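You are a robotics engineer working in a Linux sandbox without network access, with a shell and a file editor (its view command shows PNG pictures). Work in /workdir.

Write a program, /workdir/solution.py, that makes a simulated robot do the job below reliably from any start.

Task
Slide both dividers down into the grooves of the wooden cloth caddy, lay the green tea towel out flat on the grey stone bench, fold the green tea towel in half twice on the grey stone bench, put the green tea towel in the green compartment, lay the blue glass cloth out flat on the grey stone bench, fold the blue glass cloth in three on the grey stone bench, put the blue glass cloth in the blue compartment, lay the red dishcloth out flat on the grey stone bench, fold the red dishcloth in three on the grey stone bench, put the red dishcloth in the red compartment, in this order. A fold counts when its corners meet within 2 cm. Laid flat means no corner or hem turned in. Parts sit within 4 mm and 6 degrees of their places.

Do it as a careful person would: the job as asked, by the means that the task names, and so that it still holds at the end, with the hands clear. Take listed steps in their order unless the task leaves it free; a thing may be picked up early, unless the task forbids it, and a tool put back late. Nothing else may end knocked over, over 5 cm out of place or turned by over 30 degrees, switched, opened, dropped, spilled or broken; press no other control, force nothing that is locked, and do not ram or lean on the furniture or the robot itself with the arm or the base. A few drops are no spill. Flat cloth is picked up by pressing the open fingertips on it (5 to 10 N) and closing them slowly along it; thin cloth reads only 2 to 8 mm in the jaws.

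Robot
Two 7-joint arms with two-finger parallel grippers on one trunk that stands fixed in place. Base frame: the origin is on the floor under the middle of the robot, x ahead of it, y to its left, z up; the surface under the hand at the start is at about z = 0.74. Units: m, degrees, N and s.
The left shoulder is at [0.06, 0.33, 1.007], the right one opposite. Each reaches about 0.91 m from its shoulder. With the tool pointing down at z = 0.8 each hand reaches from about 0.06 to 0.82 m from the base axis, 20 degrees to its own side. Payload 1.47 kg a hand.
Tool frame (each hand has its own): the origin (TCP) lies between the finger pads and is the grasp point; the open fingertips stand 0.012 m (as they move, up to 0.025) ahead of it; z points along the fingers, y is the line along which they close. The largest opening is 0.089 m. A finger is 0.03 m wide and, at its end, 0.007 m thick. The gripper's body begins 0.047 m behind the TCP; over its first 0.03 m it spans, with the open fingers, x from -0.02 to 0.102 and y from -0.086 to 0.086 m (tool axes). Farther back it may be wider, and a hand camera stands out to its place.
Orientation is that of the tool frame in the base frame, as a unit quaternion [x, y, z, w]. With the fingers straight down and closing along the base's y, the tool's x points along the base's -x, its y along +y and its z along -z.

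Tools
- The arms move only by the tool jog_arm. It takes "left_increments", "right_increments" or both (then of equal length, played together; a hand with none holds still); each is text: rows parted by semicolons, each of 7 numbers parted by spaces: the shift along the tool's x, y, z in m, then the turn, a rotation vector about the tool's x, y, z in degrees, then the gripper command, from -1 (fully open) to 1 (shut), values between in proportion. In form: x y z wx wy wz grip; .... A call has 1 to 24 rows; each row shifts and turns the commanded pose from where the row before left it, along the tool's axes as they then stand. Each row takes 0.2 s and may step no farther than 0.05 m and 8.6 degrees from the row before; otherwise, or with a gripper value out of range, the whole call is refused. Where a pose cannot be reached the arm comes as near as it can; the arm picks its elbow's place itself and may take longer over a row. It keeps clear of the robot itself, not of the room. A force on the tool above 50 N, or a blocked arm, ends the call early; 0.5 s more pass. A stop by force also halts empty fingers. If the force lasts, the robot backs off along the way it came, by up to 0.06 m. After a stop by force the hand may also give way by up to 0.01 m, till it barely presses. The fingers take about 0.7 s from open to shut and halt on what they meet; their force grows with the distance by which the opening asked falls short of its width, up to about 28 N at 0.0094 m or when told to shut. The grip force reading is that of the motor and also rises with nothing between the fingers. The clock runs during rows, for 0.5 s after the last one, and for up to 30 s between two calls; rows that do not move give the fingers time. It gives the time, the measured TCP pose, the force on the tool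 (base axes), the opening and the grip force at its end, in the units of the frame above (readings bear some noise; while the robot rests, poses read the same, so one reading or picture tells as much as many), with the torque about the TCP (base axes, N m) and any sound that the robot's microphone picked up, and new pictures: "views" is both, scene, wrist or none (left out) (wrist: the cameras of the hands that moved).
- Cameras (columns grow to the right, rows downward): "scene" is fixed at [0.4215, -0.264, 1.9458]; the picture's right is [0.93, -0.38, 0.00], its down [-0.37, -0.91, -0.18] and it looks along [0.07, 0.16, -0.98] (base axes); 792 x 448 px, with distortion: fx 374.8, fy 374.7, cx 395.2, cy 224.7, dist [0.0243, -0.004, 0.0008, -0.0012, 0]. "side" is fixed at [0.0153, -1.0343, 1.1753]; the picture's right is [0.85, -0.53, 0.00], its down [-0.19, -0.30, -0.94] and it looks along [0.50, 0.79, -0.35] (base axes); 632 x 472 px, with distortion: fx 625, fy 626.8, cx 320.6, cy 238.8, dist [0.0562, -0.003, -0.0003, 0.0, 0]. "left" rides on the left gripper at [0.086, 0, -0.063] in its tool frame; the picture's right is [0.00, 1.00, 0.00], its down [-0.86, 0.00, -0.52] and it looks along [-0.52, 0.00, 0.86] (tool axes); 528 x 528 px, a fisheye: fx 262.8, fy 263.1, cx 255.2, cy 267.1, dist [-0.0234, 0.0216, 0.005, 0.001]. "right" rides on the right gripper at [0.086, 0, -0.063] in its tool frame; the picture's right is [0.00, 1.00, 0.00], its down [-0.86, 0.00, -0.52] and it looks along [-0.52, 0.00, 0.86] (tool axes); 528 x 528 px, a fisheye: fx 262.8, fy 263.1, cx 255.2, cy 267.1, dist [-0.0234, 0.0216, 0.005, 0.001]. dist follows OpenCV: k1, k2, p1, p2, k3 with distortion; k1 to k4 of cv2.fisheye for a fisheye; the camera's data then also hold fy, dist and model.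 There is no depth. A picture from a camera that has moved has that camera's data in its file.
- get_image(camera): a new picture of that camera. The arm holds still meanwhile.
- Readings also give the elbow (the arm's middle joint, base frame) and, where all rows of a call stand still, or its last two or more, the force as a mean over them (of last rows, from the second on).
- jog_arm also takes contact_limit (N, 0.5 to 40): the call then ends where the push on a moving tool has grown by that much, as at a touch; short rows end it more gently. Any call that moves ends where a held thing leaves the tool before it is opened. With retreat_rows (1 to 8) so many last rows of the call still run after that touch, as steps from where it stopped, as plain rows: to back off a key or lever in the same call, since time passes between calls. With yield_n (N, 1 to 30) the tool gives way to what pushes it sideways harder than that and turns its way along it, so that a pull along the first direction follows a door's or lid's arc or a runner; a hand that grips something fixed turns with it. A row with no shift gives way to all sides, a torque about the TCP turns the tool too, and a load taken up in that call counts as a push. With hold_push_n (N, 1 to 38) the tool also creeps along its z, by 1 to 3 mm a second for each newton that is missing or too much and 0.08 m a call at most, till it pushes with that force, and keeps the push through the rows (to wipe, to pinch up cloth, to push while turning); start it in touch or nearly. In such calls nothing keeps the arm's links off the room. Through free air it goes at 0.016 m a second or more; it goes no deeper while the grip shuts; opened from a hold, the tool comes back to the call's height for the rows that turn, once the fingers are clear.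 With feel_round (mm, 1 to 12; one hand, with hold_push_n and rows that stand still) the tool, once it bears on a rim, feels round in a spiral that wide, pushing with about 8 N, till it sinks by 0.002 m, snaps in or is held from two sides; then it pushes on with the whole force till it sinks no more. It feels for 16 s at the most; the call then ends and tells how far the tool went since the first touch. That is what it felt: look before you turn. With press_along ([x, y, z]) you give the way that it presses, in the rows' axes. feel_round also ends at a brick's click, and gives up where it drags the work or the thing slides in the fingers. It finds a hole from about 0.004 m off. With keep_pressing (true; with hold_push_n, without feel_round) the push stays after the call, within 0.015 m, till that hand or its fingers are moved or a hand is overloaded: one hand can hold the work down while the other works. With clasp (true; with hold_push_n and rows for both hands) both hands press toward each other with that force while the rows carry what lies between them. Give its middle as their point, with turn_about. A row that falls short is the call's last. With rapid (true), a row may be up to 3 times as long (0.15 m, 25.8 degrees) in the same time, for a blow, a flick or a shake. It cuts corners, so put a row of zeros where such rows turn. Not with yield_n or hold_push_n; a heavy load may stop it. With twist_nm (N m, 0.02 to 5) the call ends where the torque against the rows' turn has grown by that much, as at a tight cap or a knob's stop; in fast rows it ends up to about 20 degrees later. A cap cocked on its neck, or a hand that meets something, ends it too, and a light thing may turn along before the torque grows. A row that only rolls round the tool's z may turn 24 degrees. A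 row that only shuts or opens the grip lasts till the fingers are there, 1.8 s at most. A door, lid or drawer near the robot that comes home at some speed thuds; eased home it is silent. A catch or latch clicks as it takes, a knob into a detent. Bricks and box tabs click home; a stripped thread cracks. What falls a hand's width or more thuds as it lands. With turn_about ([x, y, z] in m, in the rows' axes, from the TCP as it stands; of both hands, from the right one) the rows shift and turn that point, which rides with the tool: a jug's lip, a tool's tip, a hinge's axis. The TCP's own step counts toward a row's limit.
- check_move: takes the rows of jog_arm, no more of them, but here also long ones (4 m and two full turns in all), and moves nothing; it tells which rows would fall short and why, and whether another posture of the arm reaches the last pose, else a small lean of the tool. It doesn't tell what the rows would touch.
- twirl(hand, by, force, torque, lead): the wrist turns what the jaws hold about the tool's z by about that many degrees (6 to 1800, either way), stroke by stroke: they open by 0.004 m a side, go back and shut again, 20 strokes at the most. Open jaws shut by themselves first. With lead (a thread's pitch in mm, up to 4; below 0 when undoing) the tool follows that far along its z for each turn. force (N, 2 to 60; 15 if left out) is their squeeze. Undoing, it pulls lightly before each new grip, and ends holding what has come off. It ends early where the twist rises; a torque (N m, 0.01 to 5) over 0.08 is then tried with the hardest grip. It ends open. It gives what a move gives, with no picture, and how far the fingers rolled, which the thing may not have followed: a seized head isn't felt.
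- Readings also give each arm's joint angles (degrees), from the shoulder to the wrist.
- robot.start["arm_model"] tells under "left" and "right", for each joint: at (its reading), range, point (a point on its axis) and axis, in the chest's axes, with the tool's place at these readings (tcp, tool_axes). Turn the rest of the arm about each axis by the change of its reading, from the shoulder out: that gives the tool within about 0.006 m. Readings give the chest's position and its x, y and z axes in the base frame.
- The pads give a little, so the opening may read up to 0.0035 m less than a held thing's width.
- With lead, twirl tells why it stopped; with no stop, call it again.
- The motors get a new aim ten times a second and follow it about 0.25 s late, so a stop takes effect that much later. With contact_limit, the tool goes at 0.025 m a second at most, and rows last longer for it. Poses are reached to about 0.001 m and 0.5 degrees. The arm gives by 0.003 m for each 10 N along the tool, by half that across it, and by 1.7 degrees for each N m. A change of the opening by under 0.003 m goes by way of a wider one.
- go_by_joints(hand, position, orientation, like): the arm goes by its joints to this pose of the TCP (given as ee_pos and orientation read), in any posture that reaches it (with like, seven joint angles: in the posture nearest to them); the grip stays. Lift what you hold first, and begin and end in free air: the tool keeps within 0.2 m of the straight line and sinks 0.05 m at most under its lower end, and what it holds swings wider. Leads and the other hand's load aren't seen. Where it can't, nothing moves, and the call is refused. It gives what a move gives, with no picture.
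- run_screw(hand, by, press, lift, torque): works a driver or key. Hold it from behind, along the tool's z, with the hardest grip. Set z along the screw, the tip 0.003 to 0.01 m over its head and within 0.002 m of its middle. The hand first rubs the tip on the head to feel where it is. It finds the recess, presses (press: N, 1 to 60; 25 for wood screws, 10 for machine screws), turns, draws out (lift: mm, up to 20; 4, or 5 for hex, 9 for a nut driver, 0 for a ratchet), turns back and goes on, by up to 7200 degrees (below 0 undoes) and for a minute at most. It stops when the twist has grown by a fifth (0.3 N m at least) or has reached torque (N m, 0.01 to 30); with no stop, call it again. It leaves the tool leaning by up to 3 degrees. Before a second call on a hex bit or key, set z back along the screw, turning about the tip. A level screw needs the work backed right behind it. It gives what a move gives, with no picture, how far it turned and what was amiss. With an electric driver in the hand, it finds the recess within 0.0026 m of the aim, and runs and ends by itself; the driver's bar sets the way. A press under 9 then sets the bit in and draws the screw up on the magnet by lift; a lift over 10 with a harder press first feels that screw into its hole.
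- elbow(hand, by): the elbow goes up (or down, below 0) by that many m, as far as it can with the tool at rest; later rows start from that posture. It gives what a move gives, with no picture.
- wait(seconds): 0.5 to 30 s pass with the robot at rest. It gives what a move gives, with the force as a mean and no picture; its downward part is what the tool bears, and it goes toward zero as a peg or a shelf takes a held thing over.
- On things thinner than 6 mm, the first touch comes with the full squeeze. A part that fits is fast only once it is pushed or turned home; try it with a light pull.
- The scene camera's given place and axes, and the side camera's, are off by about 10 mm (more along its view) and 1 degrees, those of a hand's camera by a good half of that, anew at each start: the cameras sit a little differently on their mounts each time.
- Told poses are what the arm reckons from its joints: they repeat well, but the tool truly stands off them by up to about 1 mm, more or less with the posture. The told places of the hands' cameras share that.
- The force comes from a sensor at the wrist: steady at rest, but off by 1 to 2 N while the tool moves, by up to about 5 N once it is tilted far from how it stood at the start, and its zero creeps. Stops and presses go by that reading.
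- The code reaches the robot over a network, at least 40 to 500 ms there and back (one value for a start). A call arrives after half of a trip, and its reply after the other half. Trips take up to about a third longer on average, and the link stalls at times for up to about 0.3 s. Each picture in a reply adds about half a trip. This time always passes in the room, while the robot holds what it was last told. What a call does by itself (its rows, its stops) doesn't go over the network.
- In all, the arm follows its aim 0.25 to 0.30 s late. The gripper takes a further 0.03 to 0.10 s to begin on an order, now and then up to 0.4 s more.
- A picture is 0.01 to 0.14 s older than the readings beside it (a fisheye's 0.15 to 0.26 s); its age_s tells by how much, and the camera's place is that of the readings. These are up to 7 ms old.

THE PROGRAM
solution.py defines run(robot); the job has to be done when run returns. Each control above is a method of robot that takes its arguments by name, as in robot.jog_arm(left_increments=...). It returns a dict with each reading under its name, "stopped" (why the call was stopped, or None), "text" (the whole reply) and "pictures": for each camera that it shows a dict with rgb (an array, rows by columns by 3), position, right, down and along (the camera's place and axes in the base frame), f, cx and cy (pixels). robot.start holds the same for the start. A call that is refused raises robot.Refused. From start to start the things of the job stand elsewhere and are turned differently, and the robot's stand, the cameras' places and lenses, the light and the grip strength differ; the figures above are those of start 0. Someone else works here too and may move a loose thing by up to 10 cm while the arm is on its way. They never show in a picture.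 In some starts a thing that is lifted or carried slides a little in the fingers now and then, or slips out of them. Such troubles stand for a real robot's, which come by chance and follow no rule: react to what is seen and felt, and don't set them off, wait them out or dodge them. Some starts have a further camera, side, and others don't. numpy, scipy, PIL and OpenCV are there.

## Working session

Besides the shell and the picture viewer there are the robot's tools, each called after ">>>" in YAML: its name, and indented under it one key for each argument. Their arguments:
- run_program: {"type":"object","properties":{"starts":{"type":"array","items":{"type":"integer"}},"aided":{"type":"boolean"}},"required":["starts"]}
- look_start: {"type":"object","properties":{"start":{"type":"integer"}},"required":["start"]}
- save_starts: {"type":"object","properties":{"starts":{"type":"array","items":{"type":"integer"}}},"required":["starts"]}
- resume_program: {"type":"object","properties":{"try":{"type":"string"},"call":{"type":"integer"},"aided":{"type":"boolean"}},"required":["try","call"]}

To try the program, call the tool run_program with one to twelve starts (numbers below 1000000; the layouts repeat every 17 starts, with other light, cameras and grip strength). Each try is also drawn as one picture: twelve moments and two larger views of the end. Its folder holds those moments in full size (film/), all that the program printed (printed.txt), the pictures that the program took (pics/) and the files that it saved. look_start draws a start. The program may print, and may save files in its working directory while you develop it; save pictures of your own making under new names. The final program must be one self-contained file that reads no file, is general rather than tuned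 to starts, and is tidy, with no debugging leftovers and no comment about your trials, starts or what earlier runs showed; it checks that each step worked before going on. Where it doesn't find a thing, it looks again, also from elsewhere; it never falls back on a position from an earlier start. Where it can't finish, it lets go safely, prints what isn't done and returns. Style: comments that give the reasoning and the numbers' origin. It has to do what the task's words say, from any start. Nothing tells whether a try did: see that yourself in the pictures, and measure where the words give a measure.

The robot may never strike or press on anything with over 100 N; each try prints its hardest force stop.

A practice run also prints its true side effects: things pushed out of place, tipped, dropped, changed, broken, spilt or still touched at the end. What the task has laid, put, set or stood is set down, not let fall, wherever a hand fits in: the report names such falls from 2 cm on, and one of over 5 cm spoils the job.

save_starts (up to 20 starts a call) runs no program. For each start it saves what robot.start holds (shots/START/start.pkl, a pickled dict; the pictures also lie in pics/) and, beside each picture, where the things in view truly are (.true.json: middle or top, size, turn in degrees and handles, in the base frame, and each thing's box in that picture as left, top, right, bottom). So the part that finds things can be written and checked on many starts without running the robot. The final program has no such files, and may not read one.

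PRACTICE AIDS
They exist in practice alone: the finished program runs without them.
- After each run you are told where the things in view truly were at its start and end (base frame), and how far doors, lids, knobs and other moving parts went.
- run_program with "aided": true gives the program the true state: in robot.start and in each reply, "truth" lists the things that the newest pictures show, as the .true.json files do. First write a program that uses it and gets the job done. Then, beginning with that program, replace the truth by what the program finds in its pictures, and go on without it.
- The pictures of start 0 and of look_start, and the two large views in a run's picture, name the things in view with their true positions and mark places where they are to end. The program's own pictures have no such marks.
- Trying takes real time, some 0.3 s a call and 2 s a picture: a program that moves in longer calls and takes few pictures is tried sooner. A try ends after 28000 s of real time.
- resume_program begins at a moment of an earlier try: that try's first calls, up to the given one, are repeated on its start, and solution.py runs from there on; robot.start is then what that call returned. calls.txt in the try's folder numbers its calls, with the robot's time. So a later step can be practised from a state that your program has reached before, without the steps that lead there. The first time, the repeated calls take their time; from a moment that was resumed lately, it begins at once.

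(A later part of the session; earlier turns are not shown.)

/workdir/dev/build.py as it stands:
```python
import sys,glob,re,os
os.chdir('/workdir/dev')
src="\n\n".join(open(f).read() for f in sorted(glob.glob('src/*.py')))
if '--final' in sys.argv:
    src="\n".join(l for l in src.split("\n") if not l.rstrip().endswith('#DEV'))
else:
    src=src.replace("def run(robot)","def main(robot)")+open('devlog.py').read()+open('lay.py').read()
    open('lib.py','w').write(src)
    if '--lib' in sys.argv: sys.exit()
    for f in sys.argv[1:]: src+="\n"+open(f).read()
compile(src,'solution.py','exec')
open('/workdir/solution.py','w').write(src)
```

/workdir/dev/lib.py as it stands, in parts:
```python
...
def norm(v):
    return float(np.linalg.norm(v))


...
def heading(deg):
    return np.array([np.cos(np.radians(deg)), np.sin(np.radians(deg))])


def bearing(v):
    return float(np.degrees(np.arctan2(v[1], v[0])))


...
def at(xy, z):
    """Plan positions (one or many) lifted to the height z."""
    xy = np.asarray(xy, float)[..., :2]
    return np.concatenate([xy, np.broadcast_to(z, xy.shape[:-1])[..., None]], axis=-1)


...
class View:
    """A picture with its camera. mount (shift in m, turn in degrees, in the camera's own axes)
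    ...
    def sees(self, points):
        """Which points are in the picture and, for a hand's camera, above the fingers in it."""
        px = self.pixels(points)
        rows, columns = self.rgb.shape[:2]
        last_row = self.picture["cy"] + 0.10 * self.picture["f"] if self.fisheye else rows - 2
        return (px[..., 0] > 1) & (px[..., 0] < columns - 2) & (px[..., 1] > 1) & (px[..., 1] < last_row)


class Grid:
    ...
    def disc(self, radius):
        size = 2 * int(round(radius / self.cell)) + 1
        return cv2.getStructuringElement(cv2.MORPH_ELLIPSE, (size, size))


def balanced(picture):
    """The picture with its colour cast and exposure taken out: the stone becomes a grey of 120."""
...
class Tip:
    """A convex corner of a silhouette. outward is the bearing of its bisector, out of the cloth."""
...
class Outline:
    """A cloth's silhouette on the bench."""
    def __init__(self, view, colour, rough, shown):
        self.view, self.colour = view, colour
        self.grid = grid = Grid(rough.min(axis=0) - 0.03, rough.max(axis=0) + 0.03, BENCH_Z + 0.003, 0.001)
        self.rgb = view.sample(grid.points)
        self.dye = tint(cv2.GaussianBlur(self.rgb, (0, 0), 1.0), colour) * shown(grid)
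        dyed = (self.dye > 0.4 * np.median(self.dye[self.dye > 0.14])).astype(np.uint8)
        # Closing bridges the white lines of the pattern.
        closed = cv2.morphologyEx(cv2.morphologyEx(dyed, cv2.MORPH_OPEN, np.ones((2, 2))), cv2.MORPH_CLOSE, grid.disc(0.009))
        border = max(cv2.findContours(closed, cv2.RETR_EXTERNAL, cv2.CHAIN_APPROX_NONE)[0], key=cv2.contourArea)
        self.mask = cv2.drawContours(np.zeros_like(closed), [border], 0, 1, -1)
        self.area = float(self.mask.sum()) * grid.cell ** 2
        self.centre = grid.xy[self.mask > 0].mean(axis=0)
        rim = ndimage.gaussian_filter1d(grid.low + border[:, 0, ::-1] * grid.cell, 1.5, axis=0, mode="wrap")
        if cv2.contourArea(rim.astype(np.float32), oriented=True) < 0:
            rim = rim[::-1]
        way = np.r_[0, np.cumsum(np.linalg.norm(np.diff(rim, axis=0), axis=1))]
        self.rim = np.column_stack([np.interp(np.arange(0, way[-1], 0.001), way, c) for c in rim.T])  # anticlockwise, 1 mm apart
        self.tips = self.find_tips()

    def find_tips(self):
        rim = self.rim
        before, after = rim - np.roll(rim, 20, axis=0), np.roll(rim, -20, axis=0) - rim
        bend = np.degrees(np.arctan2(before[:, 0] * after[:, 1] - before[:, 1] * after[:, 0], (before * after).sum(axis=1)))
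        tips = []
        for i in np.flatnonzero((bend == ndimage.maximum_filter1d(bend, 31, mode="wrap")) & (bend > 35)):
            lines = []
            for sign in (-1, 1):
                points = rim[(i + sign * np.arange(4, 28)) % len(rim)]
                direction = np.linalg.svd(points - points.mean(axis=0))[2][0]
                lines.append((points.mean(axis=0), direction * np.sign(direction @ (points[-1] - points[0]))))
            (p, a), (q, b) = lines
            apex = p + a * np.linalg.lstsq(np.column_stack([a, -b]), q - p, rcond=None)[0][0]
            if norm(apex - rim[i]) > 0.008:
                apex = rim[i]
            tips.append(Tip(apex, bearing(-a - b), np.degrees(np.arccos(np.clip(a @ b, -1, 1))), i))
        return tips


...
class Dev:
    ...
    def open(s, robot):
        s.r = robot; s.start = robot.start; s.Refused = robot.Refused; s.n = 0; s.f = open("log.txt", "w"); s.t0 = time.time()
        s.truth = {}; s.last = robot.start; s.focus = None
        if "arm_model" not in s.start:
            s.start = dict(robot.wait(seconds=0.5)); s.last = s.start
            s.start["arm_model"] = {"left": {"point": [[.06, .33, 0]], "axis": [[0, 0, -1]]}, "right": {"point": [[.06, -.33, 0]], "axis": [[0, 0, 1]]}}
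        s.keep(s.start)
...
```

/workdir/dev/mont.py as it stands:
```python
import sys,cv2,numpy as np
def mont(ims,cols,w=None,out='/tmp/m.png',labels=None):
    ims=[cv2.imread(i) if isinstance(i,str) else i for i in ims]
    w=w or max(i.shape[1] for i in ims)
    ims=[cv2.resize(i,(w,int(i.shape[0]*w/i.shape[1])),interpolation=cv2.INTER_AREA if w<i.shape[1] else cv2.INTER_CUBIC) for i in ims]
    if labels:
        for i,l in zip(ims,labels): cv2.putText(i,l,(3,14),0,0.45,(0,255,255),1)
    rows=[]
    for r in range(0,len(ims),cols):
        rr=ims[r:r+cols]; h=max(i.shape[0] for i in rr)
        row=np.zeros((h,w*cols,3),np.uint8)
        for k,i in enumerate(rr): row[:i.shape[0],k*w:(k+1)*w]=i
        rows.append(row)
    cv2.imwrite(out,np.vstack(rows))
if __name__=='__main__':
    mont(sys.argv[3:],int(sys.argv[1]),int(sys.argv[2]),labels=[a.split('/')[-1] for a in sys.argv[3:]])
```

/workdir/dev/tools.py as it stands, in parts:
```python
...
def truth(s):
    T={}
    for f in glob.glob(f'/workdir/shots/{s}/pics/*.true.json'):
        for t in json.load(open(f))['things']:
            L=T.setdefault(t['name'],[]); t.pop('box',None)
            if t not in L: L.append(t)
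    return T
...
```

```bash
cd /workdir/dev; cat tools.py; python3 - <<'E'
p='src/d_outline.py'; s=open(p).read()
s=s.replace('''        self.tips = self.find_tips()
''','''        slope = np.gradient(self.dye, axis=0) + 1j * np.gradient(self.dye, axis=1)
        self.slope = slope * cv2.erode(self.mask, grid.disc(0.003))
        self.tips = self.find_tips()

    def along_weave(self, xy, direction):
        """1 where the pattern near xy runs along or square to direction, as at a hem; -1 at 45 degrees."""
        slope = self.slope[np.linalg.norm(self.grid.xy - xy, axis=-1) < 0.022] / complex(*direction)
        strength = np.abs(slope) ** 2
        return float((strength * np.cos(4 * np.angle(slope))).sum() / (strength.sum() + 0.03))
''')
s=s.replace('''            if norm(apex - rim[i]) > 0.008:
                apex = rim[i]
            tips.append(Tip(apex, bearing(-a - b), np.degrees(np.arccos(np.clip(a @ b, -1, 1))), i))
''','''            blunt = np.linalg.norm(rim - apex, axis=1).min()
            if norm(apex - rim[i]) > 0.008:
                apex = rim[i]
            tips.append(Tip(apex, bearing(-a - b), np.degrees(np.arccos(np.clip(a @ b, -1, 1))), i))
            tips[-1].f = [tips[-1].angle, blunt, *sorted([self.along_weave(p + 0.008 * a, a), self.along_weave(q + 0.008 * b, b)]), norm(apex - self.centre) / np.sqrt(self.area)]
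''')
open(p,'w').write(s)
E
python3 build.py --lib; cat > tipdata.py <<'E'
from lib import *
import glob,pickle,sys,re
class W:
    class caddy:
        @staticmethod
        def to_own(xy): return xy*0+9
    tray=None
def load(f):
    q=pickle.load(open(f,'rb')); q['pic']['rgb']=cv2.imdecode(q['pic']['rgb'],1)[...,::-1].copy(); return q
def outline(f,colour,mount=np.zeros(6)):
    q=load(f); T=[t for k,v in q['truth'].items() for t in v if k.startswith(colour) and 'own_corners' in t]
    if not T: return None,None
    T=T[0]; v=View(balanced(q['pic']),mount); C=np.array(T['own_corners']); P=np.vstack([C[:,:2],np.array(T['centre'][:2])+0.08,np.array(T['centre'][:2])-0.08])
    if not v.sees(at(P,.74)).all(): return None,None
    return Outline(v,colour,P,lambda g:v.sees(g.points)),T
if __name__=='__main__':
    X=[];Y=[]
    for f in sorted(sum((glob.glob(f'../runs/{r}_*/d*.jpg') for r in sys.argv[1:]),[])):
        m=re.match(r'(.*)/d(\d+)_(red|green|blue)',f); g=glob.glob(f'{m[1]}/p{m[2]}_*.pkl')
        if not g: continue
        o,T=outline(g[0],m[3])
        if o is None or T['lies_open']>0.85: continue
        C=np.array(T["own_corners"]); e=o.view.position; S=e[:2]+(C[:,:2]-e[:2])*((e[2]-0.743)/(e[2]-C[:,2]))[:,None]
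        for t in o.tips: X.append(t.f); Y.append(np.linalg.norm(S-t.xy,axis=1).min()<0.02)
    X=np.array(X);Y=np.array(Y); np.savez('/tmp/tips.npz',X=X,Y=Y); print(len(Y),Y.mean())
    for j,n in enumerate('angle blunt amin amax far'.split()):
        e=np.quantile(X[:,j],np.linspace(0,1,9)); print(n,' '.join(f"{a:.3g}:{Y[(X[:,j]>=a)&(X[:,j]<=b)].mean():.2f}" for a,b in zip(e,e[1:])))
    from scipy.optimize import minimize
    F=np.column_stack([np.ones(len(Y)),(X[:,0]-90)/10,np.minimum(X[:,1],.01)*1000,X[:,2],X[:,3],X[:,4]])
    for cols in ([0,1],[0,1,3],[0,1,3,4],[0,1,2,3,4],[0,1,2,3,4,5]):
        A=F[:,cols]; r=minimize(lambda w:np.logaddexp(0,-(2*Y-1)*(A@w)).sum()+.05*w@w,np.zeros(len(cols))); print(cols,r.x.round(2),round(r.fun/len(Y),3),((A@r.x>0)==Y).mean().round(3))
E
python3 tipdata.py 009
```

```text
import sys,glob,pickle,json
sys.path.insert(0,'/workdir/dev')
from lib import *
from mont import mont
def loadp(f):
    d=pickle.load(open(f,'rb')); d['pic']['rgb']=cv2.imdecode(d['pic']['rgb'],1)[...,::-1].copy(); return d
def start(s): return pickle.load(open(f'/workdir/shots/{s}/start.pkl','rb'))
def truth(s):
    T={}
    for f in glob.glob(f'/workdir/shots/{s}/pics/*.true.json'):
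        for t in json.load(open(f))['things']:
            L=T.setdefault(t['name'],[]); t.pop('box',None)
            if t not in L: L.append(t)
    return T
def bgr(a): return np.ascontiguousarray(np.clip(a,0,255).astype(np.uint8)[...,::-1])
315 0.42857142857142855
angle 3.75:0.82 47.6:0.77 77.5:0.72 89.6:0.47 100:0.45 115:0.15 127:0.03 137:0.03
blunt 2.18e-05:0.15 0.000509:0.31 0.000926:0.26 0.00161:0.15 0.00233:0.53 0.00312:0.56 0.00474:0.62 0.0085:0.85
amin -0.864:0.38 -0.332:0.31 -0.216:0.31 -0.111:0.35 -0.0302:0.23 0.0915:0.54 0.209:0.49 0.401:0.82
amax -0.309:0.25 0.0333:0.41 0.143:0.46 0.234:0.28 0.345:0.35 0.44:0.54 0.588:0.49 0.756:0.65
far 0.375:0.07 0.544:0.15 0.589:0.15 0.636:0.38 0.693:0.68 0.737:0.62 0.784:0.69 0.875:0.70
[0, 1] [-0.01 -0.46] 0.491 0.778
[0, 1, 3] [-0.19 -0.47  2.12] 0.452 0.829
[0, 1, 3, 4] [-0.97 -0.51  1.07  2.21] 0.432 0.825
[0, 1, 2, 3, 4] [-0.65 -0.58 -0.09  0.91  2.23] 0.431 0.819
[0, 1, 2, 3, 4, 5] [-3.31 -0.48 -0.06  0.95  2.17  3.62] 0.416 0.819
```

```bash
cd /workdir/dev; cat > t.py <<'E'
from tipdata import *
from mont import mont
ims=[]
for f in sorted(glob.glob('../runs/009_*/d*.jpg')):
    m=re.match(r'(.*)/d(\d+)_(red|green|blue)',f); g=glob.glob(f'{m[1]}/p{m[2]}_*.pkl'); o,T=outline(g[0],m[3])
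    if o is None or T['lies_open']>0.45: continue
    im=cv2.resize(np.clip(o.rgb*1.3,0,255).astype(np.uint8)[...,::-1],None,fx=1.2,fy=1.2); P=lambda p:tuple(int(v*1.2) for v in ((np.array(p)[:2]-o.grid.low)/o.grid.cell)[::-1])
    C=np.array(T["own_corners"]); e=o.view.position; S=e[:2]+(C[:,:2]-e[:2])*((e[2]-0.743)/(e[2]-C[:,2]))[:,None]
    for p in o.rim[::3]: cv2.circle(im,P(p),0,(0,255,255))
    for c in S: cv2.circle(im,P(c),3,(255,255,0),1)
    for t in o.tips: cv2.putText(im,f"{t.f[0]:.0f} {t.f[2]*10:.0f} {t.f[3]*10:.0f}",np.array(P(t.xy+0.014*heading(t.outward)))+[-22,4],0,0.35,(0,0,0))
    c=np.zeros((360,360,3),np.uint8); im=im[:360,:360]; c[:im.shape[0],:im.shape[1]]=im; ims.append(c)
ims=ims[:20]
cv2.imwrite('/tmp/m.png',np.vstack([np.hstack(ims[i:i+5]) for i in range(0,len(ims)//5*5,5)]))
E
python3 t.py
```

```text
(no output)
```

View /tmp/m.png

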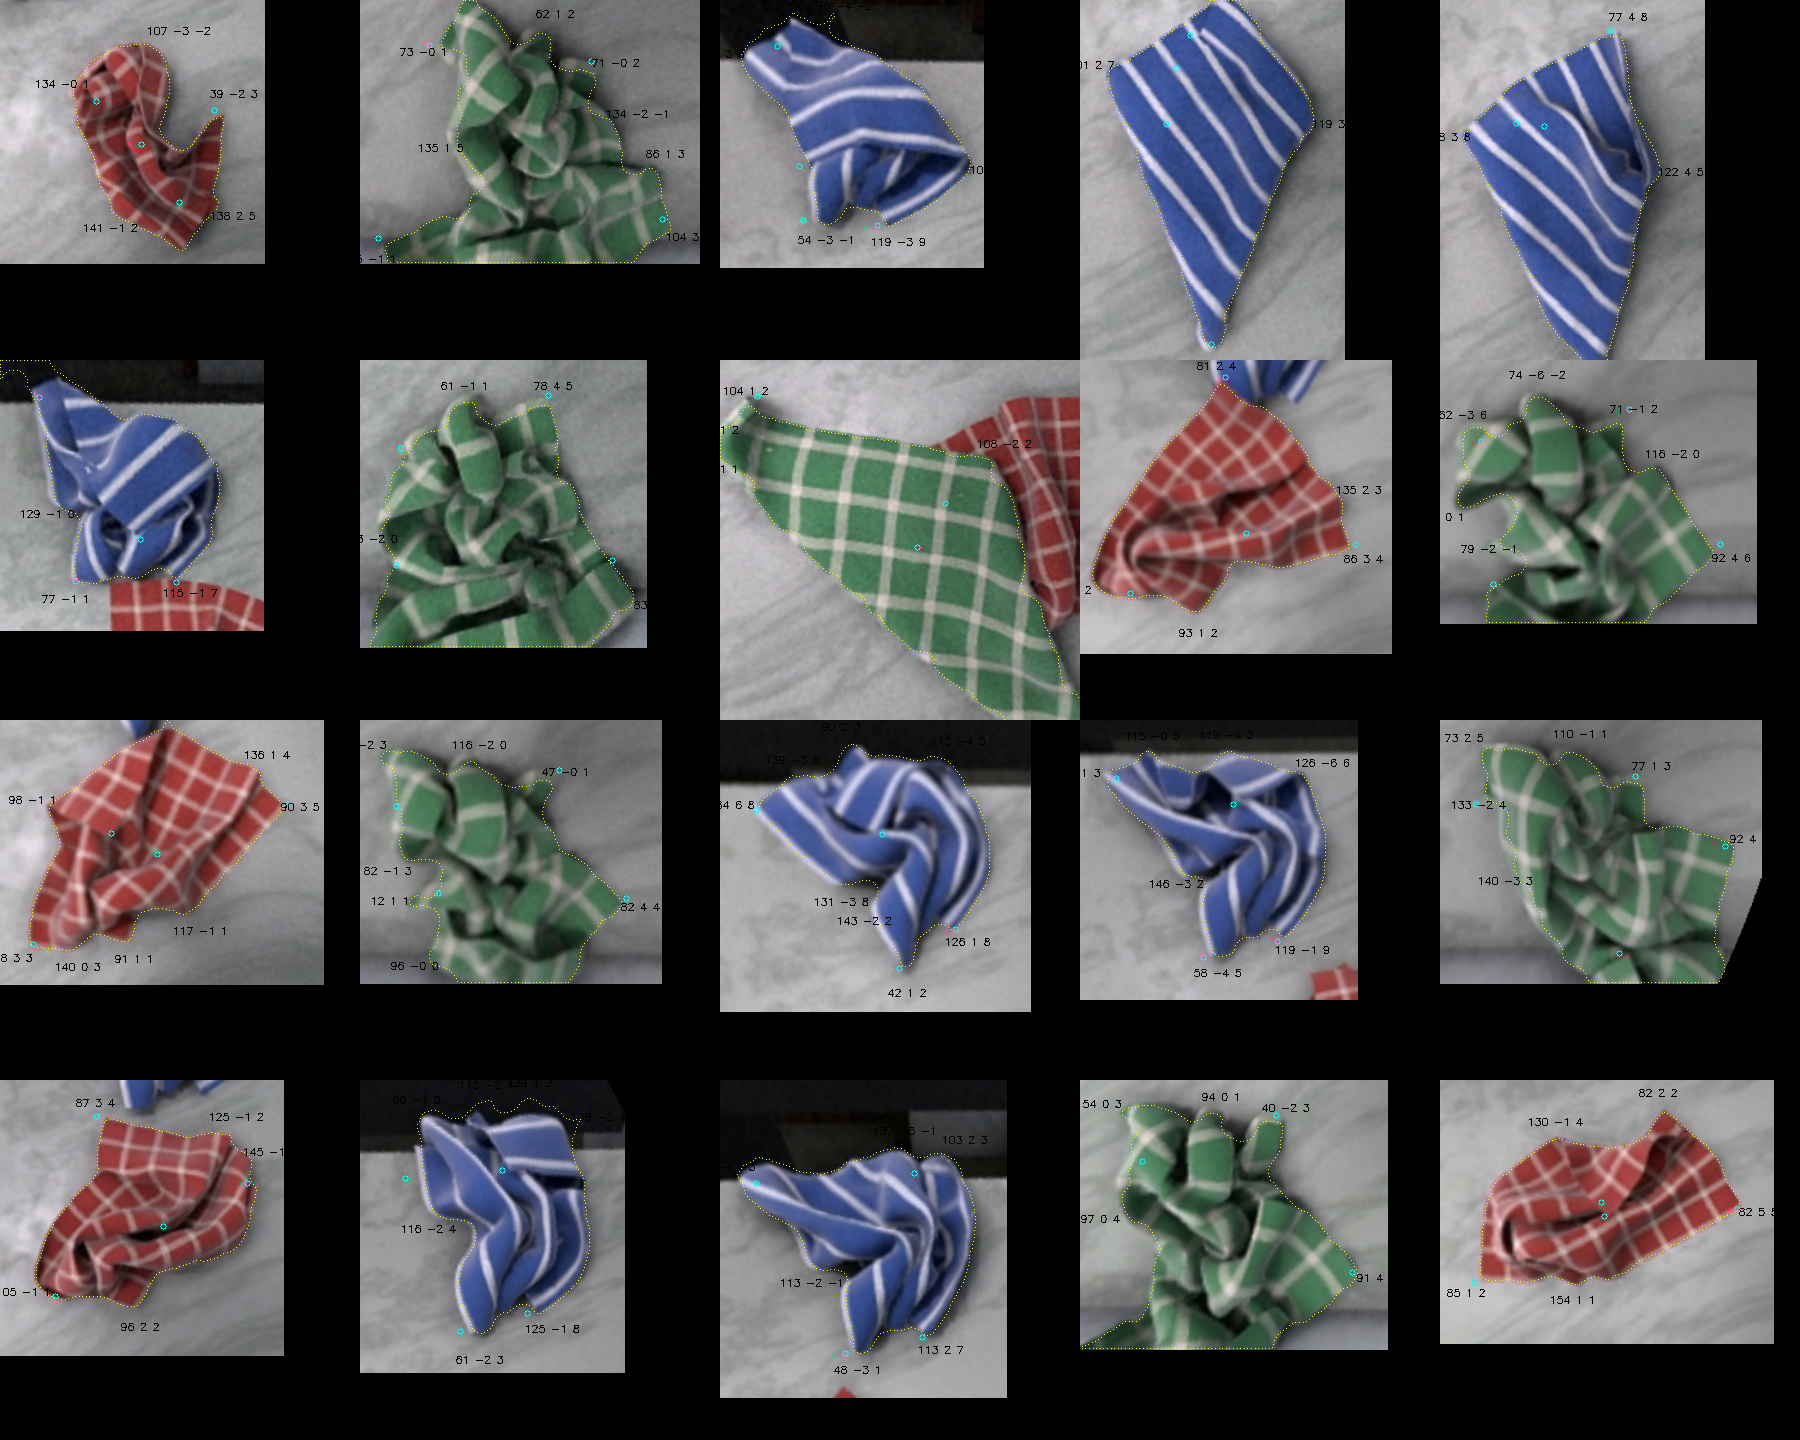

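```bash
cd /workdir/dev; sed -n 1,60p src/c_caddy.py; grep -n "^def \|^class " src/c_caddy.py src/f_dividers.py; python3 - <<'E'
from tools import *
for s in range(17):
    T=truth(s); t=T['pink tray'][0]; c=T['wooden cloth caddy'][0]; b=T['grey stone bench'][0]
    print(s,round(b['top'][0]-.282,2),c['middle'][:2] if 'middle' in c else c, t.get('middle',t)[:2] if 'middle' in t else t) if s==0 else None
    break
E
```

```text
# ---------------------------------------------------------------- the caddy

# The caddy's make, in its own axes: u runs along the dividers, v from the red end to the green.
CADDY_HALF = np.array([0.152, 0.210])
CADDY_WALL = 0.006
CADDY_FLOOR = BENCH_Z + 0.005
CADDY_RIM = BENCH_Z + 0.050
COMPARTMENTS = {"green": (0.1188, 0.170), "blue": (-0.0286, 0.112), "red": (-0.1477, 0.112)}  # middle, width in v
GROOVES = (0.0305, -0.0882)
LINING_HALF_LENGTH = 0.1365  # the coloured floors end short of the walls ...
LINING_INSET = 0.002  # ... and of the dividers


class Frame:
    """Place and turn of a thing on the bench."""

    def __init__(self, x, y, yaw):
        self.centre, self.yaw = np.array([x, y], float), float(yaw)
        self.u = heading(yaw)
        self.v = across(self.u)

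    def to_base(self, uv):
        return self.centre + np.asarray(uv, float) @ np.array([self.u, self.v])

    def to_own(self, xy):
        return (np.asarray(xy, float)[..., :2] - self.centre) @ np.array([self.u, self.v]).T

    def apart(self, other, period=360.0):
        """How far points 0.15 m from the middle differ between the two."""
        return norm(self.centre - other.centre) + 0.15 * abs(np.radians(wrap(self.yaw - other.yaw, period)))


def woodiness(rgb):
    r, g, b = np.moveaxis(np.asarray(rgb, np.float32), -1, 0)
    return np.minimum(g - b, 3 * (r - g) + 0.1 * r) / (r + 8)


def best_match(grid, layers, template, yaws, half):
    """Slide and turn template(uv) over the layers; gives the best frame and its score."""
    count = int(half / grid.cell)
    offsets = np.stack(np.meshgrid(*[np.arange(-count, count + 1) * grid.cell] * 2, indexing="ij"), axis=-1)
    layers = cv2.copyMakeBorder(layers.astype(np.float32), *[count] * 4, cv2.BORDER_CONSTANT)
    best = (None, -np.inf)
    for yaw in yaws:
        weights = template(Frame(0, 0, yaw).to_own(offsets)).astype(np.float32)
        score = cv2.matchTemplate(layers, weights, cv2.TM_CCORR) / weights[weights > 0].sum()
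        peak = np.unravel_index(score.argmax(), score.shape)
        if score[peak] > best[1]:
            best = (Frame(*grid.xy[peak], yaw), float(score[peak]))
    return best


def spot_caddy(view, near=None):
    """The caddy to about 5 mm, by its three floors and its rim; None if it is not in the picture."""
    def template(uv):
        beyond = (np.abs(uv) - CADDY_HALF).max(axis=-1)
        floors = [(np.abs(uv[..., 0]) < LINING_HALF_LENGTH) & (np.abs(uv[..., 1] - middle) < width / 2 - LINING_INSET)
                  for middle, width in COMPARTMENTS.values()]
        rim = 3.0 * (np.abs(beyond + 0.004) < 0.005) - 2.0 * (np.abs(beyond - 0.009) < 0.005)
        return np.stack([np.where(f, 1.0, -0.5 * (beyond < 0.02)) for f in floors] + [rim], axis=-1)
src/c_caddy.py:14:class Frame:
src/c_caddy.py:33:def woodiness(rgb):
src/c_caddy.py:38:def best_match(grid, layers, template, yaws, half):
src/c_caddy.py:53:def spot_caddy(view, near=None):
src/c_caddy.py:77:def lining_edges(view, caddy, reach, colours, walls):
src/c_caddy.py:114:def fit_caddy(pictures, caddy, mount, free, colours=tuple(COMPARTMENTS), walls=()):
src/c_caddy.py:153:def spot_tray(view, caddy, near=None):
src/c_caddy.py:170:def fit_divider(view, guess, top):
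src/c_caddy.py:204:def bench_limits(across_view, end_view):
src/f_dividers.py:3:class Dividers:Traceback (most recent call last):
  File "<stdin>", line 3, in <module>
KeyError: 'pink tray'
```

```bash
cd /workdir/dev; sed -n 145,226p src/c_caddy.py; cat src/f_dividers.py; python3 - <<'E'
from tools import *
for s in range(17):
    T=truth(s); c=T['wooden cloth caddy'][0]; b=T['grey stone bench'][0]; d=T['caddy divider']
    g=lambda t:np.array(t.get('centre') or t.get('middle') or t.get('top'))[:2]
    k=[x for x in c if 'turn' in x or 'yaw' in x][0]
    print(s,round(g(b)[0]-.282,2),g(c),c[k],np.mean([g(x) for x in d],0).round(2),d[0][k])
E
```

```text
DIVIDER_HALF_LENGTH = 0.1445
DIVIDER_HEIGHT = 0.045
DIVIDER_TOP = BENCH_Z + 0.049  # as it stands in its tray
TRAY_HALF = np.array([0.165, 0.05])
BENCH_DEPTH = 0.564


def spot_tray(view, caddy, near=None):
    """The pink tray, on the right hand's half of the bench, to about 1 cm; None if it is not in the picture."""
    def template(uv):
        beyond = (np.abs(uv) - TRAY_HALF).max(axis=-1)
        return np.where(beyond < 0, 1.0, -1.0 * (beyond < 0.03))

    low, high = ((0.1, -1.0), (1.0, 0.0)) if near is None else (near.centre - 0.35, near.centre + 0.35)
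    grid = Grid(low, high, BENCH_Z + 0.01, 0.006)
    r, g, b = np.moveaxis(view.sample(grid.points), -1, 0)
    # Pink has more red and more blue than green; stone, wood and the red cloth lack the one or the other.
    pink = (r > 1.2 * g) & (r < 1.95 * g) & (b > 0.92 * g) & (r > 1.08 * b) & (r > 35)
    pink &= (np.abs(caddy.to_own(grid.xy)) > CADDY_HALF).any(axis=-1)
    frame, score = best_match(grid, pink, template, np.arange(0, 180, 3), 0.21)
    DEV.log("spot tray", frame.centre, frame.yaw, round(score, 2))  #DEV
    return frame if score > 0.3 else None


def fit_divider(view, guess, top):
    """The bright top edge of an upright divider, within 12 mm of guess and seen from above, or None."""
    frame = guess
    for reach in (0.012, 0.004):
        u, v = np.arange(-0.18, 0.1801, 0.0005), np.arange(-0.02, 0.0201, 0.00025)
        uv = np.stack(np.meshgrid(u, v, indexing="ij"), axis=-1)
        white = view.sample(at(frame.to_base(uv), top)).min(axis=-1)
        smooth = ndimage.gaussian_filter(white, (6, 4))
        # A 5 mm edge stands out against what lies 6 mm (24 samples) to either side.
        ridge = smooth - np.maximum(np.roll(smooth, 24, axis=1), np.roll(smooth, -24, axis=1))
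        rows = np.flatnonzero(np.abs(u) < 0.125)[::10]
        peaks = np.where(np.abs(v) < reach, ridge[rows], -np.inf).argmax(axis=1)
        if np.median(ridge[rows, peaks] / (smooth[rows, peaks] + 5)) < 0.15:
            return None
        middles = []
        for row, peak in zip(rows, peaks):
            band = slice(peak - 20, peak + 21)
            above = np.clip((smooth[row, band] - smooth[row, peak]) / max(ridge[row, peak], 1) + 0.6, 0, 0.3)
            middles.append(v[band] @ above / above.sum())
        slope, offset = least_squares(lambda x: x[0] * u[rows] + x[1] - middles, [0, np.median(middles)],
                                      loss="soft_l1", f_scale=2e-4).x
        line = ndimage.map_coordinates(white, [np.arange(len(u)), (slope * u + offset - v[0]) / 0.00025],
                                       order=1, mode="nearest")
        # Whatever is darker than the white edge counts alike, so that only its own ends stand out.
        level = np.median(line[rows])
        rise = ndimage.gaussian_filter1d(np.maximum(line / level, 0.72), 3, order=1)
        shifts = np.arange(-0.03, 0.03, 0.0002)
        ends = np.interp(shifts - DIVIDER_HALF_LENGTH, u, rise) - np.interp(shifts + DIVIDER_HALF_LENGTH, u, rise)
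        shift = shifts[ends.argmax()]
        frame = Frame(*frame.to_base([shift, offset + slope * shift]), frame.yaw + np.degrees(np.arctan(slope)))
    DEV.log("fit divider", frame.centre, round(frame.yaw, 2), "ends", u[:140][rise[:140].argmax()], u[-140:][rise[-140:].argmin()])  #DEV
    return frame


def bench_limits(across_view, end_view):
    """x of the bench's front edge and of the wall behind it, from a view across the bench, and y of
    the wall at its left end, from a view toward that."""
    grid = Grid((0.12, -0.1), (1.05, 0.8), BENCH_Z, 0.003)
    x, y = grid.xy[:, 0, 0], grid.xy[0, :, 1]

    def profile(view, where, axis):
        """The typical colour along one axis of the bench; the median passes over what lies on it."""
        hidden = np.repeat(~(view.sees(grid.points) & where)[..., None], 3, axis=-1)
        line = np.ma.median(np.ma.masked_array(view.sample(grid.points) + 3, hidden), axis=axis)
        known = np.flatnonzero((~hidden[..., 0]).sum(axis=axis) > 15)
        return np.array([np.interp(np.arange(len(line)), known, line.data[known, c]) for c in range(3)])

    def wall_foot(r, g, b):
        """A wall's foot is a dark crease, beyond which the hue turns from greenish to bluish."""
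        return 2 * ndimage.gaussian_filter1d(np.log(g), 3, order=2) + ndimage.gaussian_filter1d(np.log(b / g), 3, order=1)

    along_x = profile(across_view, (y < 0.3)[None, :], 1)
    front = x[np.where((x > 0.18) & (x < 0.45), ndimage.gaussian_filter1d(along_x[1], 1.5, order=1), -np.inf).argmax()]
    back = x[np.where(np.abs(x - front - BENCH_DEPTH) < 0.03, wall_foot(*along_x), -np.inf).argmax()]
    along_y = profile(end_view, ((x > front + 0.02) & (x < back - 0.02))[:, None], 0)
    left = y[np.where(y > 0.42, wall_foot(*along_y), -np.inf).argmax()]
    return float(front + 0.006), float(back - 0.012), float(left - 0.012)  # less the width of the blur
# ---------------------------------------------------------------- setting the dividers

class Dividers:
    """Moves the dividers from their tray into the grooves, with the right hand."""

    GRIP_Z = DIVIDER_TOP - 0.006  # the pads then cover 31 of its 45 mm
    OPENING = 0.03  # the neighbour in the tray stands 44 mm away

    def __init__(self, work):
        self.work = work

    def set_both(self):
        for _ in range(8):
            empty = [v for v in GROOVES if v not in self.work.seated]
            if not empty:
                return
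            try:
                self.take(empty[0])
                self.insert(empty[0])
            except Trouble as trouble:  #DEV
                DEV.log("TROUBLE", trouble); assert not self.holding()  #DEV
            except Trouble:
                if self.holding():
                    raise
            self.inspect()
        raise Trouble("a divider would not stay in its groove")

    def holding(self):
        return self.work.asked_gap["right"] == 0 and 0.001 < self.work.gap("right") < 0.008

    def yaw_for(self, frame):
        w = self.work
        return min(w.yaws("right", frame.centre, frame.yaw), key=lambda y: abs(y + 20 - w.middle_yaw("right", frame.centre)))

    def find_tray(self):
        w = self.work
        tray = w.tray
        for _ in range(6):
            if tray is None:
                w.swing("right", Pose([0.45, -0.55, 1.08], 160))
                tray = spot_tray(w.look("right"), w.caddy) or spot_tray(w.look("scene"), w.caddy)
                continue
            w.swing("right", w.viewpoint("right", tray.centre, 0.27, self.yaw_for(tray)))
            view = w.look("right")
            tray, aimed = spot_tray(view, w.caddy, tray), tray
            if tray and tray.apart(aimed, 180) < 0.03:
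                w.tray = tray
                return view
        raise Trouble("the tray with the dividers was not found")

    def take(self, groove):
        w = self.work
        view = self.find_tray()
        slots = [Frame(*w.tray.to_base([0, v]), w.tray.yaw) for v in (-0.022, 0.022)]
        found = [d for d in (fit_divider(view, slot, DIVIDER_TOP) for slot in slots) if d]
        if not found:
            raise Trouble("no divider stands in the tray")
        divider = min(found, key=lambda d: norm(d.centre - w.caddy.centre))
        yaw = self.yaw_for(divider)
        w.go("right", w.viewpoint("right", divider.centre, 0.25, yaw))
        divider = fit_divider(w.look("right"), divider, DIVIDER_TOP)
        if divider is None:
            raise Trouble("the divider has been moved")
        grip = Pose(at(divider.centre, self.GRIP_Z), yaw + wrap(divider.yaw - yaw, 180), gap=self.OPENING)
        w.go("right", grip.shifted(UP * 0.04))
        if w.go("right", grip, contact_limit=4):
            w.go("right", grip.shifted(UP * 0.1))
            raise Trouble("the fingers met something on their way round the divider")
        w.set_gap({"right": 0.0})
        w.go("right", grip.but(gap=0.0).shifted(UP * 0.06), speed=0.08)
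        if not self.holding():
            raise Trouble("the divider is not in the fingers")

    def insert(self, groove):
        w = self.work
        # With the TCP at this height the divider's foot is level with the rim.
        mouth = self.GRIP_Z + CADDY_RIM - (DIVIDER_TOP - DIVIDER_HEIGHT)
        for _ in range(4):
            caddy = w.caddy
            place = Frame(*caddy.to_base([0, groove]), caddy.yaw)
            yaw = min(w.yaws("right", place.centre, place.yaw), key=lambda y: abs(y - w.pose("right").yaw))
            above = Pose(at(place.centre, mouth + 0.014), yaw)
            w.go("right", above, speed=0.15)
            w.see_caddy(w.picture("right"))
            if w.caddy.apart(caddy) < 0.005:
                break
        place = Frame(*w.caddy.to_base([0, groove]), w.caddy.yaw)
        aim = Pose(at(place.centre, mouth + 0.002), yaw + wrap(place.yaw - yaw, 180))
        w.go("right", aim)
        w.go("right", aim)
        for radius in (0, 0.0015, 0.0025, 0.0035, 0.0045, 0.0045):
            z = w.pose("right").p[2]
            ring = [aim.but(p=at(place.to_base(radius * heading(a)), z)) for a in range(0, 361, 45)]
            w.go("right", *ring[:9 if radius else 3], aim.but(p=at(place.centre, z)), hold_push_n=2)
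            DEV.log("depth", radius, round(mouth - w.pose("right").p[2], 4), "off", place.to_own(w.pose("right").p), "yaw err", round(w.pose("right").yaw - aim.yaw, 2), "tilt torque", round(np.dot(w.read["right_wrist_torque"][:2], place.v), 2))  #DEV
            if mouth - w.pose("right").p[2] > 0.027:
                break
        w.go("right", w.pose("right").but(p=at(w.pose("right").p, mouth - DIVIDER_HEIGHT - 0.003)), contact_limit=6)
        DEV.log("depth end", mouth - w.pose("right").p[2])  #DEV
        if w.pose("right").p[2] > mouth - DIVIDER_HEIGHT + 0.003:
            raise Trouble("the divider does not enter its grooves")
        w.set_gap({"right": self.OPENING})

    def inspect(self):
        """See from above which grooves hold a divider that is level with the rim."""
        w = self.work
        w.rise("right", CADDY_RIM + 0.07)
        yaw = min(w.yaws("right", w.caddy.centre, w.caddy.yaw), key=lambda y: abs(y - w.pose("right").yaw))
        w.go("right", w.viewpoint("right", w.caddy.to_base([0, np.mean(GROOVES)]), 0.26, yaw))
        picture = w.picture("right")
        w.see_caddy(picture)
        w.seated = []
        for groove in GROOVES:
            place = Frame(*w.caddy.to_base([0, groove]), w.caddy.yaw)
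            divider = fit_divider(View(picture, w.mount["right"]), place, CADDY_RIM)
            DEV.log("seated?", divider and place.to_own(divider.centre))  #DEV
            if divider and abs(place.to_own(divider.centre)[1]) < 0.003:
                w.seated.append(groove)
0 0.28 [ 0.546 -0.203] -163.0 [ 0.48 -0.56] -7.0
1 0.33 [ 0.595 -0.265] 76.0 [ 0.59 -0.57] 5.0
2 0.23 [ 0.461 -0.295] 90.0 [ 0.52 -0.57] 12.0
3 0.23 [ 0.539 -0.272] -99.0 [ 0.51 -0.57] -5.0
4 0.23 [ 0.514 -0.204] -96.0 [ 0.44 -0.51] -17.0
5 0.23 [ 0.522 -0.198] 106.0 [ 0.53 -0.52] -19.0
6 0.28 [ 0.544 -0.365] -95.0 [ 0.51 -0.62] -5.0
7 0.23 [ 0.525 -0.223] 73.0 [ 0.42 -0.56] -5.0
8 0.23 [ 0.544 -0.26 ] -95.0 [ 0.54 -0.56] 0.0
9 0.28 [ 0.573 -0.252] 100.0 [ 0.51 -0.52] 1.0
10 0.23 [ 0.528 -0.267] -91.0 [ 0.48 -0.52] 8.0
11 0.33 [ 0.618 -0.291] -90.0 [ 0.55 -0.52] -1.0
12 0.23 [ 0.474 -0.321] -97.0 [ 0.46 -0.57] 3.0
13 0.33 [ 0.588 -0.175] -94.0 [ 0.51 -0.51] -4.0
14 0.23 [ 0.495 -0.319] -84.0 [ 0.44 -0.57] -1.0
15 0.33 [ 0.64  -0.311] -82.0 [ 0.51 -0.57] 0.0
16 0.23 [ 0.418 -0.272] -179.0 [ 0.44 -0.57] -3.0
```

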